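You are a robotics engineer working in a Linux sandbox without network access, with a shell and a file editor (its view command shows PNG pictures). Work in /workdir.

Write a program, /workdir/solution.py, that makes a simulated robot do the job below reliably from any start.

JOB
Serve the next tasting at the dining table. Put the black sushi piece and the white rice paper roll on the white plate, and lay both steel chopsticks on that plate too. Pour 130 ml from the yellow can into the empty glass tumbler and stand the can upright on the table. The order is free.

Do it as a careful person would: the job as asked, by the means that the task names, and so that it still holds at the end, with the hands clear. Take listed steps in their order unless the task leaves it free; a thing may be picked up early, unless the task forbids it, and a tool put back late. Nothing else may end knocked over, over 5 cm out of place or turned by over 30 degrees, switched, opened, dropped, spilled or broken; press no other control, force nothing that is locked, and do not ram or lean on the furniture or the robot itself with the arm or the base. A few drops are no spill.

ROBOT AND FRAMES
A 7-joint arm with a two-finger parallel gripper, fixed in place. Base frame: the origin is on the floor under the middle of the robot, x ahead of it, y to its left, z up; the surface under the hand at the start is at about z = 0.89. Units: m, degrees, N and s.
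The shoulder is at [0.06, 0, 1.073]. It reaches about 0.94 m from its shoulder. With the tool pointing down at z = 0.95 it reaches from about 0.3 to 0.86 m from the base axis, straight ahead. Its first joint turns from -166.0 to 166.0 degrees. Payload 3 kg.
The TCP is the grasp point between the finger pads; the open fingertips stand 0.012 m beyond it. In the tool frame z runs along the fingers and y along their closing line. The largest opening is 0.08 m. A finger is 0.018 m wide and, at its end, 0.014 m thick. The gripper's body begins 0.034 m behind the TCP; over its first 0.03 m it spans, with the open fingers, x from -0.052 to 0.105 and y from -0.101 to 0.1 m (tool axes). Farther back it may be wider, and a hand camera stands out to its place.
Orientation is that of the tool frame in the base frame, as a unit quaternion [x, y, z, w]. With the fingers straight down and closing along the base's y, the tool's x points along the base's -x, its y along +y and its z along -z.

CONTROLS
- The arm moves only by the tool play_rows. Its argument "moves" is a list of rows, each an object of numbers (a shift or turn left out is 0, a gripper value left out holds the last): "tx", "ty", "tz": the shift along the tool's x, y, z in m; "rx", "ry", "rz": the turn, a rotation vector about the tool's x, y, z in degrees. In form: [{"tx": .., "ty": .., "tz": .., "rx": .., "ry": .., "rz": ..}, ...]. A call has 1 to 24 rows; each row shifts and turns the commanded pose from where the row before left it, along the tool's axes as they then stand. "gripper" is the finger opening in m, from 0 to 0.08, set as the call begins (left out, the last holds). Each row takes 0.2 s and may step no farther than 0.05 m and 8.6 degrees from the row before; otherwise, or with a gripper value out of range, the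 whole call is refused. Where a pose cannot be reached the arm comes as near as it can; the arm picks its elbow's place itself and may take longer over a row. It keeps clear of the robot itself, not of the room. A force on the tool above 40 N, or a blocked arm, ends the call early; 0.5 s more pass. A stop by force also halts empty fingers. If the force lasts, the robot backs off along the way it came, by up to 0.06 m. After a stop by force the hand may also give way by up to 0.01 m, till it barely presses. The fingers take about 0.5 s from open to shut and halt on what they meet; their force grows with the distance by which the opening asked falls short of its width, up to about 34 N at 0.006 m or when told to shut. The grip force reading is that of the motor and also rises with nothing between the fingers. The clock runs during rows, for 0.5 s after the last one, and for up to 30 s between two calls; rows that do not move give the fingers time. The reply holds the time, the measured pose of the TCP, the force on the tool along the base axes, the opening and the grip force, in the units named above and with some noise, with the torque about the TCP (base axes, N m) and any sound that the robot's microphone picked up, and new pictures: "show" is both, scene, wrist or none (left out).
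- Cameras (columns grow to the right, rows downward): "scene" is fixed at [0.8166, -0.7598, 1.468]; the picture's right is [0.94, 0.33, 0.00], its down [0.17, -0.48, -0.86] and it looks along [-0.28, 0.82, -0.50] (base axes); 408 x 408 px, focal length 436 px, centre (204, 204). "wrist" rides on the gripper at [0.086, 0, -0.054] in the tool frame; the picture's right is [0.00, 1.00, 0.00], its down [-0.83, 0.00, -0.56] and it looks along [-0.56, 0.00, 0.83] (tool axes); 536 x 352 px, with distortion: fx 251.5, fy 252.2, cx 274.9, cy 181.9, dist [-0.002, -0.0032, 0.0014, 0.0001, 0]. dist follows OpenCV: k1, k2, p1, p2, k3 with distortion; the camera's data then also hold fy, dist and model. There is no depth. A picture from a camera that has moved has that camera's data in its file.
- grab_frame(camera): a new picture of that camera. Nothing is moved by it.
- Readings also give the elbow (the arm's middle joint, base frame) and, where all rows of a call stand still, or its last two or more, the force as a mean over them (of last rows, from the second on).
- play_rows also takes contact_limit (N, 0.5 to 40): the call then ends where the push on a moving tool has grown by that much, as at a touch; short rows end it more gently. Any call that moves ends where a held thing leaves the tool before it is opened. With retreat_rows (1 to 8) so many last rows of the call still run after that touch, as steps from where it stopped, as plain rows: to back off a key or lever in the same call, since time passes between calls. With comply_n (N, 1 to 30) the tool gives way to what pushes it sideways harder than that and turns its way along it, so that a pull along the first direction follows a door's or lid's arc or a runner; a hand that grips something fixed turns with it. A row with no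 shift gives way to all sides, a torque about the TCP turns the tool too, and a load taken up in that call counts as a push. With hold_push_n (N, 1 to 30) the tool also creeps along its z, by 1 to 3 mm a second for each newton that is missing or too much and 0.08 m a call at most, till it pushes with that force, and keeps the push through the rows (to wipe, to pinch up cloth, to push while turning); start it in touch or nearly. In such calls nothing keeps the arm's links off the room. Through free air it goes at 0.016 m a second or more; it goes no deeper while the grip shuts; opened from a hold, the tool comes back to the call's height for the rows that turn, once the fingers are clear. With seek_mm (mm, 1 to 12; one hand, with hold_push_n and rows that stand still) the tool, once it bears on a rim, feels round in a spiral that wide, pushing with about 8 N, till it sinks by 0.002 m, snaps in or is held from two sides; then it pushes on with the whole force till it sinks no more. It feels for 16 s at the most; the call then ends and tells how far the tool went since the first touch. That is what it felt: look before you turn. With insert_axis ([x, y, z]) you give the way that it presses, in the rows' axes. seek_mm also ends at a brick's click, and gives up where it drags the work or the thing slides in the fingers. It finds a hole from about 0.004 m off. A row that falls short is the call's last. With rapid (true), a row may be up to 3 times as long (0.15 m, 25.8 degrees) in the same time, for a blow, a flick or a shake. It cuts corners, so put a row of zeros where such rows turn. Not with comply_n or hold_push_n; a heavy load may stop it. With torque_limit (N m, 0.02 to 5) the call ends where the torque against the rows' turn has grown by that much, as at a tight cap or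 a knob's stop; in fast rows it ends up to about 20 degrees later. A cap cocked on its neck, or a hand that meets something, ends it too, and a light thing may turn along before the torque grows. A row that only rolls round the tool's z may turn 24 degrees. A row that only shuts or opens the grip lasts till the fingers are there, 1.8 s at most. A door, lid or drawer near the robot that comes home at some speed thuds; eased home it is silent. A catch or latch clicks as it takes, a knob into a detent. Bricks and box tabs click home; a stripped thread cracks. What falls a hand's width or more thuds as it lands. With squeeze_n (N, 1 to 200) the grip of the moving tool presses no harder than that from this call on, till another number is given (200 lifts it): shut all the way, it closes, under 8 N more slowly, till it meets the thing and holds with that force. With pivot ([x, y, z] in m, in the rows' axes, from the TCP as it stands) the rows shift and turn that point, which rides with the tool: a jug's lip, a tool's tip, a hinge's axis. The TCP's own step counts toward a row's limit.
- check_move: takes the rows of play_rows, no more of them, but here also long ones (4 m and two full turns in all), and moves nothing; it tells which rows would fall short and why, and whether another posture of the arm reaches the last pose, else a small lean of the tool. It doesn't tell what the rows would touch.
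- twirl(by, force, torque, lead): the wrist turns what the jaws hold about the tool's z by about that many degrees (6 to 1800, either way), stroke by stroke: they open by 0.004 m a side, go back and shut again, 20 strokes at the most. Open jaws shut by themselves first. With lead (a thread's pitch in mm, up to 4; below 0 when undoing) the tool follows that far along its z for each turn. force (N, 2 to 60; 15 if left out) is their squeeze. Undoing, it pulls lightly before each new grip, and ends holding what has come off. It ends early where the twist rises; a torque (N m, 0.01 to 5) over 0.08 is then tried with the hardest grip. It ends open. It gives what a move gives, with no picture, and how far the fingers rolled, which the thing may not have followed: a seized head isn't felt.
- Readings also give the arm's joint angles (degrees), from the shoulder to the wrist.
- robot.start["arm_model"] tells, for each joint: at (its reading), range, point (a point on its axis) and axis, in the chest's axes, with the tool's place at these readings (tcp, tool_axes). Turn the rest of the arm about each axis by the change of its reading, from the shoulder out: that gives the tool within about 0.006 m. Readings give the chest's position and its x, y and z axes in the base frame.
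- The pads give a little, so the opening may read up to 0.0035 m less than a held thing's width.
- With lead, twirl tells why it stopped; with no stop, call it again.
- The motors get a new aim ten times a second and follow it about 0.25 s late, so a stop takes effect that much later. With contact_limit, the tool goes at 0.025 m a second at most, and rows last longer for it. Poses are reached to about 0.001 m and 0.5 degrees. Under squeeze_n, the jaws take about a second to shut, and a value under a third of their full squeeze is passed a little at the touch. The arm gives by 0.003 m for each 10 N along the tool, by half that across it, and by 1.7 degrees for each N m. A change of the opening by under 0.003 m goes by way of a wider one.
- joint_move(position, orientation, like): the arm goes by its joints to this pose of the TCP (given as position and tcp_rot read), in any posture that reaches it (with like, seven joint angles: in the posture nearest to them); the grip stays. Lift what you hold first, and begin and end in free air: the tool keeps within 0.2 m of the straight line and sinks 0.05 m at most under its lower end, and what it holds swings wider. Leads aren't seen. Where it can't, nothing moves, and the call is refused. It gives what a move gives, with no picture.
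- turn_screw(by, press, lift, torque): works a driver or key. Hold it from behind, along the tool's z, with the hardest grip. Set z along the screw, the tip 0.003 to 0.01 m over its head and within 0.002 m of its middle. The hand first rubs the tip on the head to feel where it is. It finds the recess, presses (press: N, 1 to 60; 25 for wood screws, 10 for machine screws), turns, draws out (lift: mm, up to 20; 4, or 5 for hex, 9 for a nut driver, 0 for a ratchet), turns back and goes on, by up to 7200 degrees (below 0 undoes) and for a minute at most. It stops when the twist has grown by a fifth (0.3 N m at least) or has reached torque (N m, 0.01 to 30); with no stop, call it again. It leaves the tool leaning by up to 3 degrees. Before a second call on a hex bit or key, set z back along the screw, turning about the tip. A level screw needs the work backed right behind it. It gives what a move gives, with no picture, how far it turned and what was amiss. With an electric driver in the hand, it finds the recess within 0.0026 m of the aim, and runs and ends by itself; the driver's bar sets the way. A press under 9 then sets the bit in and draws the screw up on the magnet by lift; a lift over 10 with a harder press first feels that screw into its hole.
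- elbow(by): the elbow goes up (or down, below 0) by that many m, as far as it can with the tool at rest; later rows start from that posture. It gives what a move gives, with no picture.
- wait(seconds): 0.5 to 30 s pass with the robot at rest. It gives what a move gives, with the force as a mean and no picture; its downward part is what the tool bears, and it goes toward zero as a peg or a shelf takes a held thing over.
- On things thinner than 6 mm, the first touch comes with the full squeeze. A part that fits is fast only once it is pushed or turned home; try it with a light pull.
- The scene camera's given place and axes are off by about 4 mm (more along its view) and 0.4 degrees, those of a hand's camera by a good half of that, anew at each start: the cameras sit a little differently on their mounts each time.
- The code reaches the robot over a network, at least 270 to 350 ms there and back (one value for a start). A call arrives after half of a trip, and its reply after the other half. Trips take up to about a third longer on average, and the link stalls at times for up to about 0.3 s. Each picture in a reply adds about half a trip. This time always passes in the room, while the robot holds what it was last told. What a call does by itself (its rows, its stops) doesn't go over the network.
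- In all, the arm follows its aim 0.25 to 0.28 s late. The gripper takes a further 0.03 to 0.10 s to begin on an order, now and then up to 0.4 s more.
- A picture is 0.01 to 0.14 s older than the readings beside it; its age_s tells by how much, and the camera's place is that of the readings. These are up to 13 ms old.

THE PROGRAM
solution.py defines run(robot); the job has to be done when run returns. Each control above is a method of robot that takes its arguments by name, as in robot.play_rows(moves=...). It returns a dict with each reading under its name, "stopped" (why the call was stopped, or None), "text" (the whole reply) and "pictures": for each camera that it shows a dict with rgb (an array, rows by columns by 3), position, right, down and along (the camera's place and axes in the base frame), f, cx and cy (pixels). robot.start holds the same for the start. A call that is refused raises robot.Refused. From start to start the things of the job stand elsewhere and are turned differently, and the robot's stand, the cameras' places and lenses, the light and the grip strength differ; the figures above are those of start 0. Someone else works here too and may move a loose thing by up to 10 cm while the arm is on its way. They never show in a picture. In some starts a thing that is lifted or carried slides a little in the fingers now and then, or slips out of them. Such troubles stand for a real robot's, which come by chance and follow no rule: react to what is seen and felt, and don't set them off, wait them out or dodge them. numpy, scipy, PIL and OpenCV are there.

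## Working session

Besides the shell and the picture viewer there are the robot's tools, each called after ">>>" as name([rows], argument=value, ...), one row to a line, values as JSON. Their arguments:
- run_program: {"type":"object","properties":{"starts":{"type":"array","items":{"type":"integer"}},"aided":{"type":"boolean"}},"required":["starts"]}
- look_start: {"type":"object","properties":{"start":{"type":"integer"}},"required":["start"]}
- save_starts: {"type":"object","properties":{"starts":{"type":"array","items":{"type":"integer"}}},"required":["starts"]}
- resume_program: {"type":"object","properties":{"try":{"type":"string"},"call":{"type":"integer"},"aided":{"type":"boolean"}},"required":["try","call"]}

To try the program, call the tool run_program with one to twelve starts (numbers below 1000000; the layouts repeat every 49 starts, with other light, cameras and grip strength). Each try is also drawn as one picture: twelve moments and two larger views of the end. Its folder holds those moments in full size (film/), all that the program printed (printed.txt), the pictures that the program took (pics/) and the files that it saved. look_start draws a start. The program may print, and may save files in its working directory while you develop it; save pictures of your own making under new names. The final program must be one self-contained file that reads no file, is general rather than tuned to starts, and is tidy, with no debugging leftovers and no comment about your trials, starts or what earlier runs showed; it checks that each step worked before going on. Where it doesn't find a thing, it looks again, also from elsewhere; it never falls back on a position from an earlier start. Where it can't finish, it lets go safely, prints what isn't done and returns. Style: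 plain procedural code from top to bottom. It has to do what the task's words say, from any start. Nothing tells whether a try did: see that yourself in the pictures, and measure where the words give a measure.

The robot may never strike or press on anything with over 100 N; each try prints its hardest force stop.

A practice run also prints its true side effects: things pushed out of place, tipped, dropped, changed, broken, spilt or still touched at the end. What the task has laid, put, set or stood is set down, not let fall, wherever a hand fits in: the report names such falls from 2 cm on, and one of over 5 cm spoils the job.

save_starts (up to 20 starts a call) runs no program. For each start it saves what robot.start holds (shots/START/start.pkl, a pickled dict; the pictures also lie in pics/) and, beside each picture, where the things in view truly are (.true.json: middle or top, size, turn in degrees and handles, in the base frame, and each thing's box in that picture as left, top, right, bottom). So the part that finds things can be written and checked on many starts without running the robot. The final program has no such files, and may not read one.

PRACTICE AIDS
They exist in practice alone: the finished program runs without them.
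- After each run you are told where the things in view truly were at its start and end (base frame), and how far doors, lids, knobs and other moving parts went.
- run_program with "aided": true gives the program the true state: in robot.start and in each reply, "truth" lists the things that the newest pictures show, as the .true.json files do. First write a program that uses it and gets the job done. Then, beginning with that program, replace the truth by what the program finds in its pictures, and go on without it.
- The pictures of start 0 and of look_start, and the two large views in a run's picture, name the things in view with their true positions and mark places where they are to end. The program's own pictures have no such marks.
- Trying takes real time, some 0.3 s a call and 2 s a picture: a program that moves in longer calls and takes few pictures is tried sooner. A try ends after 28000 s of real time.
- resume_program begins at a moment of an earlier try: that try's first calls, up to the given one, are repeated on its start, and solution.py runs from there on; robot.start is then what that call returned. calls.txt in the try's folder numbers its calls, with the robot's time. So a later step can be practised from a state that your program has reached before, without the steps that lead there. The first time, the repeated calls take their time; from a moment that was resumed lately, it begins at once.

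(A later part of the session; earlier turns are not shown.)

```bash
cd /workdir && sed -n 1020,1520p solution.py
```

```text
    the fingers' azimuth. It starts beside the tumbler, with its foot pour['foot'] over the table, and its lip comes
    in over the rim as low as its wall allows."""
    (p, axes), ahead, a = can['grasp'], direction(pour['toward']), np.radians(tilt)
    tip = spin(tilt, np.cross(UP, ahead))
    turn = tip @ spin(pour['toward'] - pour['offset'] - azimuth_of(axes))
    for_wall = TUMBLER_RIM + min(0.048, (0.016 + 0.028 * np.cos(a)) / max(np.sin(a), 0.01))
    for_foot = TABLE + pour['foot'] + HEIGHT['can'] * np.cos(a) + 0.006 * np.sin(a)
    lip = at_height(known['tumbler']['at'], max(for_wall, for_foot)) - ahead * (0.012 + 0.0012 * max(0, 55 - tilt))
    return lip - tip @ (0.026 * ahead) + turn @ (p - at_height(can['at'], CAN_TOP)), turn @ axes


def possible_pours():
    """The ways to tilt the can over the tumbler, best first. Tilted sideways, it twists the grip less."""
    pours = [dict(offset=offset, toward=bearing(known['tumbler']['at']) + side, foot=foot)
             for offset in range(-45, 46, 15) for side in range(-180, 180, 15) for foot in (0.02, 0.065)]
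    p, axes = can_grasp(np.zeros(3), 0)
    can = dict(name='can', at=np.zeros(3), yaw=0, foot=TABLE, grasp=(p, axes))
    paths = [[pour_pose(can, pour, tilt) for tilt in (0, 25, 45, 65, 80, 95)] for pour in pours]
    load = np.concatenate([HAND, (body_points(can) - p) @ axes])
    heights = obstacles('can', 'tumbler')
    room = solve_paths(paths)[1]
    cost = cramp(room - 4) - room / 100 + [crowding(heights, path, load).max() for path in paths]
    risk = np.array([10 * (pour['foot'] - 0.02) + (45 - abs(pour['offset'])) / 100 + 0.5 * brink(path[0][0])
                     for pour, path in zip(pours, paths)])
    return [dict(pours[i], cost=cost[i] + risk[i]) for i in np.argsort(cost + risk) if cost[i] < 1.5]


def pours_for(pours, offset):
    """The pours that suit a can whose hole lies this far left of the fingers' azimuth, best first."""
    fitting = [dict(pour, cost=pour['cost'] + abs(wrap(offset - pour['offset'])) / 12) for pour in pours]
    return sorted((pour for pour in fitting if abs(wrap(offset - pour['offset'])) <= 15), key=lambda pour: pour['cost'])


def can_grasps(can, pours):
    """Grasps of the can; those from which it can be poured at once come first. The fingers hold best on its flats."""
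    options = list(itertools.product(can['opening'] + np.arange(0, 360, 90 / CAN_SIDES), (CAN_PITCH, 36, 28)))
    fitting = [pours_for(pours, can['opening'] - azimuth) if pitch == CAN_PITCH else [] for azimuth, pitch in options]
    azimuths, pitches = np.array(options).T
    cost = np.array([fit[0]['cost'] if fit else 4.5 for fit in fitting]) + (CAN_PITCH - pitches) / 10
    cost += abs(wrap(azimuths - bearing(can['at']))) / 400 + abs(wrap(CAN_SIDES * (azimuths - can['opening']))) / 90
    return rank_grasps(can, [can_grasp(can['at'], *option) for option in options], cost)


def standing_poses(pours):
    """Poses that stand the held can on a free part of the table.
    Given pours, the can is turned so that it suits one of them when it is taken anew."""
    can, grid, heights = state['held'], state['grid'], obstacles('can')
    gap = CELL * cv2.distanceTransform((heights < TABLE + 0.003).astype(np.uint8), cv2.DIST_L2, 5)
    free = (gap > 0.045) & (distance_to(known['table'], grid) < -0.08) & (reach(grid) > 0.38) & (reach(grid) < 0.8)
    cost = apart(grid, pose()[0]) + 3 * np.maximum(0, 0.09 - gap) + 2 * np.maximum(0, reach(grid) - 0.62)
    cost[~free] = np.inf
    spots = []
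    while len(spots) < 6 and np.isfinite(cost.min()):
        spots.append(grid[np.unravel_index(np.argmin(cost), cost.shape)])
        cost[apart(grid, spots[-1]) < 0.06] = np.inf
    turns, options = np.arange(0, 360, 10), []
    for order, spot in enumerate(spots + [can['at']]):
        poses = [moved(can, can['grasp'], spot, turn, TABLE) for turn in turns]
        cost = cramp(solve_paths([approach(p) for p in poses])[1]) + crowding(heights, poses) + 0.15 * order
        cost += [abs(heading(*p) - heading(*pose())) / 150 for p in poses]
        if pours:
            again = [can_grasp(spot, azimuth) for azimuth in turns]
            ease = cramp(solve_paths([approach(p) for p in again])[1] - 4) + crowding(heights, again)
            fit = np.array([(pours_for(pours, can['opening'] + turn) or [dict(cost=9)])[0]['cost'] for turn in turns])
            cost += np.minimum(ease + fit[np.subtract.outer(turns, turns) % 360 // 10], 9).min(1)
        options += [(c, p, dict(can, at=at_height(spot, CAN_TOP))) for c, p in zip(cost, poses) if np.isfinite(c)]
    return [option[1:] for option in sorted(options, key=lambda option: option[0])]


def cheapest_cells(toll, first, last):
    """The cells on the cheapest way through a block of tolls above 0."""
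    steps = np.array(list(itertools.product((-1, 0, 1), repeat=3)))
    lengths = np.linalg.norm(steps, axis=1)
    toll = np.pad(toll, 1, constant_values=np.inf)
    left = np.full(toll.shape, np.inf)
    left[tuple(last + 1)] = 0
    for _ in range(sum(toll.shape)):
        left = np.minimum(left, toll + grey_erosion(left, structure=-lengths.reshape(3, 3, 3)))
    cells = [first + 1]
    while left[tuple(cells[-1])] > 0:
        around = cells[-1] + steps
        cells.append(around[np.argmin(left[tuple(around.T)] + lengths)])
    return np.array(cells) - 1


def route(goal, clearance):
    """A way for the held thing to a place over a goal. It leads round what stands on the table rather than over it,
    so that the thing stays low. The way is sought by bearing, reach and the part of its turn that the hand has made."""
    (p0, axes0), (p1, axes1), held = pose(), goal, state['held']
    (angle0, angle1), (reach0, reach1) = bearing(np.array([p0, p1])), reach(np.array([p0, p1]))
    turn = heading(p1, axes1) - heading(p0, axes0)
    lean = Rotation.from_matrix(axes0.T @ spin(angle0 - angle1 - turn) @ axes1).as_rotvec(degrees=True)
    parts = np.linspace(0, 1, 2 + int((abs(turn) + np.linalg.norm(lean)) / 10))
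    angles = np.unique(np.r_[np.arange(min(angle0, angle1) - 18, max(angle0, angle1) + 18, 1.5), angle0, angle1])
    inmost, outmost = min(reach0, reach1, 0.55) - 0.1, max(reach0, reach1) + 0.12
    radii = np.unique(np.r_[np.arange(inmost, outmost, 0.015), reach0, reach1])

    def pose_at(part, angle, radius, z):
        return polar(angle, radius, z), spin(angle - angle0 + part * turn) @ axes0 @ spin(part, lean)

    heights, hand = obstacles(held['key']), p0 + HAND @ axes0.T
    for point in hand[depth_in(heights, hand) > 0]:  # there is nothing where the hand is
        heights = np.where(apart(state['grid'], point) < 0.011, np.minimum(heights, point[2] - 0.008), heights)
    points = np.concatenate([HAND + 0.012 * axes0[2], held['points'], *finger_points(held['width'])])

    def least_heights(ground, part, angle, radii):
        p, axes = pose_at(part, angle, 0, 0)
        return depth_in(ground, p + np.outer(radii, direction(angle))[:, None] + points @ axes.T).max(1)

    with_skirt = heights + 0.1 * (spread(heights, 5) + spread(heights, 9) - 2 * heights)
    lift = np.array([[least_heights(with_skirt, part, angle, radii) for angle in angles] for part in parts])
    room = solve([pose_at(part, angle0, radius, max(p0[2], p1[2]) + 0.01) for part in parts for radius in radii])[1]
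    toll = 0.1 + (lift - lift.min()) / 0.004 + 5 * np.minimum(cramp(room), 20).reshape(len(parts), 1, -1)
    toll += 4 * brink(state['axis'] + direction(angles)[:, None] * radii[:, None])
    first, last = (np.array([part, angles.searchsorted(angle), radii.searchsorted(radius)])
                   for part, angle, radius in ((0, angle0, reach0), (len(parts) - 1, angle1, reach1)))
    way = [(parts[i], angles[j], radii[k]) for i, j, k in cheapest_cells(toll, first, last)]
    z = maximum_filter1d([least_heights(heights, *place)[0] + clearance for place in way], 3)
    z[0], z[-1] = max(z[0], p0[2]), max(z[-1], p1[2])
    z = (z - 0.02 * abs(np.subtract.outer(range(len(z)), range(len(z))))).max(1)
    return [pose_at(*place, height) for place, height in zip(way, z)]


# ---------------------------------------------------------------- handling

def is_unmoved(thing):
    """A last look from close by: a thing has to fit about as well where it was as anywhere around."""
    name, views = thing['name'], [photograph()]
    radii = 0.004 if name == 'can' else 0.008, 0.06
    here, best = (SEE[name](views, thing['at'], radius, twins(thing['key'])) for radius in radii)
    turned = name == 'chopstick' and abs(wrap(2 * (here['yaw'] - thing['yaw']))) > 16
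    return certainty(here) > 0.3 and here['score'] > 0.8 * best['score'] and not turned


def note_grasp(p, axes):
    """Notes where the hand would be if the thing in it still stood in its old place."""
    held = state['held']
    held.update(grasp=(p, axes), points=(body_points(held) - p) @ axes)


def note_slide(least):
    """Looks at the held can. If it has slid by as much as least since this was last noted, notes that and tells so."""
    can = state['held']
    swing, slide = see_slide(photograph())
    if np.linalg.norm((slide - can['slide']) * [1, 1, 0.4]) < least:  # the lid's height is the least sure
        return False
    (p, axes), lid = can['first grasp'], at_height(can['at'], CAN_TOP)
    back = spin(-swing, axes[:, 1])
    note_grasp(lid + back @ (p - lid - slide), back @ axes)
    can.update(swing=swing, slide=slide)
    return True


def seat_can(z):
    """Rocks the lightly shut hand down to height z, so that the can turns its flats to the pads. Then grips it."""
    p, axes = pose()
    rocks = [3.5, -3.5] * 8 + [0]
    heights = np.linspace(p[2], z, len(rocks))
    follow([(at_height(p, height), spin(rock, axes[:, 1]) @ axes) for rock, height in zip(rocks, heights)])
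    return set_fingers(CAN_NECK, squeeze_n=CAN_SQUEEZE)


def reach_for(thing, grasps, opening=None):
    """Takes the hand to the first grasp that the arm can make; at a chopstick, down till the fingertips touch."""
    name = thing['name']
    for grasp, joints, _ in grasps[:6]:
        _, lifted, before, over = approach(grasp)
        if jump(over, joints) and can_follow([before, grasp, lifted]):
            break
        state['blocked'].append(grasp)
    else:
        raise Trouble(f'the {name} is out of reach')
    follow([before], 0.015)
    if all(apart(thing['at'], p) > 0.005 for p in state['doubted']) and not is_unmoved(thing):
        state['doubted'].append(thing['at'])
        raise Trouble(f'the {name} may have been moved')
    set_fingers(opening or opening_for(thing, grasp), squeeze_n=GRIP[name][1])
    p, axes = grasp
    near = p + {'chopstick': 0.006, 'can': 0.003}.get(name, 0) * UP
    touched = follow([(near, axes)], 0.004, contact_limit=2)
    if touched and np.linalg.norm(pose()[0] - near) > (0.016 if name == 'chopstick' else 0.006):
        state['blocked'].append(grasp)
        raise Trouble(f'the hand met something on its way to the {name}')
    if name == 'chopstick':
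        lower_to_touch(p[2] - 0.002, 0.02, 2)
    return grasp


def pick(thing, grasps, lift=0.018):
    """Takes a thing and lifts it a little."""
    name = thing['name']
    _, squeeze, least, most = GRIP[name]
    grasp = reach_for(thing, grasps)
    width = set_fingers(0, squeeze_n=squeeze)
    if name == 'can' and least < width < most:
        width = seat_can(grasp[0][2])
    if not least < width < most:
        if name == 'chopstick':
            state['blocked'].append(grasp)
        set_fingers(opening_for(thing, grasp))
        raise Trouble(f'the fingers did not get hold of the {name}')
    p, axes = pose()
    state['held'] = dict(as_held(thing, (p, axes)), width=width)
    note_grasp(p, axes)
    if name == 'can':
        state['held'].update({'view': photograph(), 'first grasp': (p, axes), 'swing': 0, 'slide': np.zeros(3)})
    follow([(p + lift * UP, axes)], 0.005)


def carry(goals, onward=None):
    """Takes the held thing slowly to a place over the first goal that it can reach, and tells which that is.
    After a touch it goes on a little higher."""
    name = state['held']['name']
    for clearance in (0.02, 0.03, 0.045, 0.06):
        for i, goal in enumerate(goals[:8]):
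            way = route(goal, clearance)
            if can_follow(way + (onward[i] if onward else [])):
                break
        else:
            raise Trouble(f'there is no way to carry the {name} there')
        follow(way[:1], 0.005)
        if not follow(way, contact_limit=2):
            return i
        if name == 'can' and note_slide(0.004):
            raise Trouble('the can slid in the fingers')
    raise Trouble(f'the {name} met something on its way')


def set_down(z):
    """Lowers the held thing until it is borne, lets it go and draws the hand back."""
    held = state['held']
    lower_to_touch(z, 0.026 if held['name'] == 'can' else 0.016, 1.5)
    release()


def release():
    held, state['held'] = state['held'], None
    set_fingers(state['reply']['gripper_width'] + {'can': 0.03, 'chopstick': 0.009}.get(held['name'], 0.014))
    p, axes = pose()
    follow([(p - 0.03 * axes[:, 2], axes)], 0.008)
    rise()
    set_fingers(0.08)


def stand_can(pours=()):
    note_slide(0)
    for _ in range(3):
        options = standing_poses(pours)
        goal, can = options[carry([goal for goal, _ in options])]
        if not note_slide(0.003):
            break
    remember('can', can)
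    set_down(goal[0][2])


def recover():
    """After trouble: what is still in the hand is set down safely, and the open hand goes up."""
    held = state['held']
    if held and (pose()[0] + held['points'] @ pose()[1].T)[:, 2].min() > TABLE + 0.014:
        try:
            if held['name'] == 'can':
                stand_can()
            else:
                carry([held['grasp']])
                set_down(held['grasp'][0][2])
        except Trouble as trouble:
            print(f'Trouble: {trouble}.')
    if state['held']:
        p, axes = pose()
        follow([(at_height(p, TABLE), axes)], 0.003, contact_limit=2)
        known[held['key']]['at'] = at_height(p, held['at'][2])
        release()
    if state['reply']['gripper_width'] < 0.07:
        set_fingers(state['reply']['gripper_width'] + 0.012)
    rise()
    set_fingers(0.08)


# ---------------------------------------------------------------- the job

def uncover(chopstick):
    """Drags a chopstick from under the rim of the plate."""
    shift = way_out(chopstick, range(0, 360, 15))
    pick(chopstick, dragging_grasps(chopstick), 0.002)
    p, axes = pose()
    follow([(p + shift, axes)], 0.003, contact_limit=3)
    remember(chopstick['key'], dict(chopstick, at=chopstick['at'] + at_height(pose()[0] - p, 0)))
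    release()


def rake_out(chopstick, most):
    """Pushes a chopstick sideways into the open with a fingertip. Tells whether a way was found at up to that cost."""
    shift = way_out(chopstick, (-110, -90, -70, 70, 90, 110))
    poses = [option for option in raking_poses(chopstick, shift) if option[2] < most]
    if not poses:
        return False
    reach_for(chopstick, poses, 0.08)
    p, axes = pose()
    follow([(p + shift, axes)], 0.004, contact_limit=4)
    remember(chopstick['key'], dict(chopstick, at=chopstick['at'] + 0.7 * at_height(pose()[0] - p, 0)))
    follow([(pose()[0] + 0.02 * UP, axes)], 0.007)
    return True


def take(thing):
    """Picks a thing up to serve it. A chopstick that leaves the hand no room is first moved into the open."""
    for _ in range(4):
        if is_covered(thing):
            uncover(thing)
        else:
            grasps = serving_grasps(thing)
            cost = grasps[0][2] if grasps else np.inf
            hemmed_in = thing['name'] == 'chopstick' and thing['foot'] == TABLE and cost > HEMMED_IN
            if not hemmed_in or not rake_out(thing, cost):
                pick(thing, grasps)
                return
        thing = locate(thing['key'])
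    raise Trouble('the chopstick could not be moved into the open')


def carry_to_plate():
    """Takes the held thing to a place over its own on the plate; gives the height at which the hand is to let go."""
    held = state['held']
    goals = slot_poses(held, held['grasp'])
    cost = cramp(solve(goals)[1]) + crowding(obstacles(held['key']), goals)
    goals = [goals[i] for i in np.argsort(cost + [abs(heading(*goal) - heading(*pose())) / 400 for goal in goals])]
    return goals[carry(goals)][0][2]


def serve(key):
    """Puts one thing on its place on the plate."""
    locate('plate')
    if not state['laid']:
        state['layout'] = choose_layout()
    thing = locate(key)
    if is_on_plate(thing) and key in state['laid']:
        return
    take(thing)
    z = carry_to_plate()
    if not is_unmoved(known['plate']):
        follow([above(*pose())])
        plate = see_plate([photograph()], known['plate']['at'], NEARBY)
        if certainty(plate) < 0.7:
            raise Trouble('the plate is not where it was')
        remember('plate', plate)
        if not state['laid']:
            state['layout'] = choose_layout()
        z = carry_to_plate()
    remember(key, dict(thing, at=slot_place(key, state['layout']), yaw=state['layout']))
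    set_down(z)
    state['laid'].add(key)
    if not is_on_plate(locate(key)):
        raise Trouble(f'the {kind(key)} did not stay on the plate')


def tilting(pour, end, step):
    """The way from the held can's present tilt to another."""
    can = state['held']
    start = np.degrees(np.arccos(min(1, pose()[1][2] @ can['grasp'][1][2])))
    return [pour_pose(can, pour, tilt) for tilt in np.linspace(start, end, 2 + int(abs(end - start) / step))[1:]]


def tilt_dry(pour, end):
    """Tilts the can within the range in which nothing leaves it."""
    if follow(tilting(pour, end, 3), contact_limit=3):
        raise Trouble('the can met something beside the tumbler')


def tilt_back(pour):
    follow(tilting(pour, HALF_TILT, 3))
    note_slide(0)


def sits_well():
    can = state['held']
    return abs(can['swing']) <= 12 and np.linalg.norm(can['slide']) < 0.013


def check_tumbler():
    """Looks past the held can at the tumbler and tells whether it is still where it was."""
    tumbler = see_tumbler([photograph()], known['tumbler']['at'], NEARBY)
    if certainty(tumbler) < 0.6:
        raise Trouble('the tumbler is not where it was')
    shift = apart(tumbler['at'], known['tumbler']['at'])
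    remember('tumbler', tumbler)
    return shift < 0.006


def weigh_poured(seconds):
    return (weigh(seconds) - state['full']) / NEWTON_PER_ML


def pour_portion(pour):
    """Tilts the can in steps and weighs it after each, the longer the nearer the portion is. Notes the amount once the
    portion is in the tumbler, and breaks off if the can or the tumbler has shifted too far. Ends at half tilt."""
    poured = weigh_poured(60) if 'full' in state else 0
    if 'full' not in state:
        state['full'] = weigh(90)
    tilt_dry(pour, HALF_TILT)
    note_slide(0)
    if not check_tumbler():
        return
    tilt = DRY_TILT + poured / ML_PER_DEGREE
    while poured < PORTION - 2.5 and tilt < 97 and sits_well():
        follow(tilting(pour, tilt, 0.6))
        if note_slide(0.0035):
            tilt = DRY_TILT + poured / ML_PER_DEGREE
            tilt_back(pour)
            poured = weigh_poured(60)
            continue
        before, poured = poured, weigh_poured(8)
        if max(before, poured) > PORTION - 45:
            poured = weigh_poured(30)
        if max(before, poured) > PORTION - 12:
            poured = (poured + 2 * weigh_poured(60)) / 3
        tilt += min(0.8 * (PORTION - poured) / ML_PER_DEGREE, 4)
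    if poured >= PORTION - 2.5:
        state['poured'] = poured
    tilt_back(pour)


def carry_to_tumbler(pours):
    """Takes the held can to where its pour begins. Gives that pour, or None if it cannot be poured as it is held."""
    can = state['held']
    if abs(can['grasp'][1][2, 2] + np.sin(np.radians(CAN_PITCH))) > 0.03:
        return None
    for _ in range(4):
        fitting = pours_for(pours, can['opening'] - azimuth_of(can['grasp'][1]))
        if not fitting or not sits_well():
            break
        paths = [[pour_pose(can, pour, tilt) for tilt in range(0, 96, 5)] for pour in fitting]
        pour = fitting[carry([path[0] for path in paths], paths)]
        slid = note_slide(0.0035)
        if not check_tumbler():
            pours = possible_pours()
        elif not slid:
            return pour
    return None


def serve_drink():
    """Pours the portion. A can that faces the wrong way or has slid in the fingers is stood down and taken anew."""
    for _ in range(4):
        locate('tumbler')
        pours = possible_pours()
        if not pours:
            raise Trouble('the can cannot be tilted over the tumbler')
        can = locate('can')
        pick(can, can_grasps(can, pours))
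        pour = carry_to_tumbler(pours)
        if pour:
            try:
                pour_portion(pour)
            finally:
                if state['held']:
                    tilt_dry(pour, 0)
        if 'poured' in state:
            stand_can()
            return
        stand_can(pours)
    raise Trouble('the can could not be held for pouring')


def attempt(step, *arguments):
    """Tries a step a few times, setting things right in between. Gives the last trouble, or None once it has worked."""
    trouble = None
    for _ in range(5):
        try:
            recover()
            step(*arguments)
            return None
        except Trouble as error:
            trouble = error
            print(f'Trouble: {trouble}.')
    return trouble


def finish_drink():
    if 'poured' not in state:
        serve_drink()
    locate('can')


def run(robot):
    state.clear()
    state.update(robot=robot, reply=robot.start, held=None, mount=np.zeros(6), blocked=[], doubted=[], laid=set())
    learn_arm(robot.start)
    if attempt(learn_table):
        print('Nothing is done: the table could not be made out.')
        return
    for key in SLOTS:
        attempt(serve, key)
    undone = {'pouring and standing the can down': attempt(finish_drink)}
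    for key in SLOTS:
        undone[f'putting {key} on the plate'] = attempt(serve, key)
    attempt(rise)
    for step, trouble in undone.items():
        if trouble:
            print(f'Not done: {step} ({trouble}).')
    if 'poured' in state:
        print(f"Poured {state['poured']:.0f} ml by weight.")
```

```bash
cd /workdir && for d in runs/045_* runs/046_*; do [ -d $d ] && { echo "== $d"; cat $d/printed.txt; }; done; ls runs | tail -30; ls runs/046_start3020
```

```text
== runs/045_start107
Poured 132 ml by weight.
== runs/045_start112
Poured 135 ml by weight.
== runs/045_start139
Trouble: the chopstick slipped out of the fingers.
Poured 132 ml by weight.
== runs/045_start150
Poured 132 ml by weight.
== runs/045_start88
Trouble: the chopstick slipped out of the fingers.
Trouble: the chopstick may have been moved.
Poured 132 ml by weight.
== runs/045_start89
Poured 129 ml by weight.
== runs/046_start1003
Poured 130 ml by weight.
== runs/046_start2011
Trouble: the chopstick slipped out of the fingers.
Poured 131 ml by weight.
== runs/046_start3020
Trouble: the chopstick slipped out of the fingers.
Trouble: the can slipped out of the fingers.
Poured 131 ml by weight.
== runs/046_start4044
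Poured 128 ml by weight.
== runs/046_start5005
Poured 129 ml by weight.
== runs/046_start6060
Poured 128 ml by weight.
036_start38
036_start39
037_start40
037_start41
037_start42
037_start43
037_start44
038_start41
039_start41
040_start41
041_start60
042_start45
042_start46
042_start47
042_start48
042_start90
043_start41
044_start90
045_start107
045_start112
045_start139
045_start150
045_start88
045_start89
046_start1003
046_start2011
046_start3020
046_start4044
046_start5005
046_start6060
calls.txt
film
film.png
pics
printed.txt
solution.py
```

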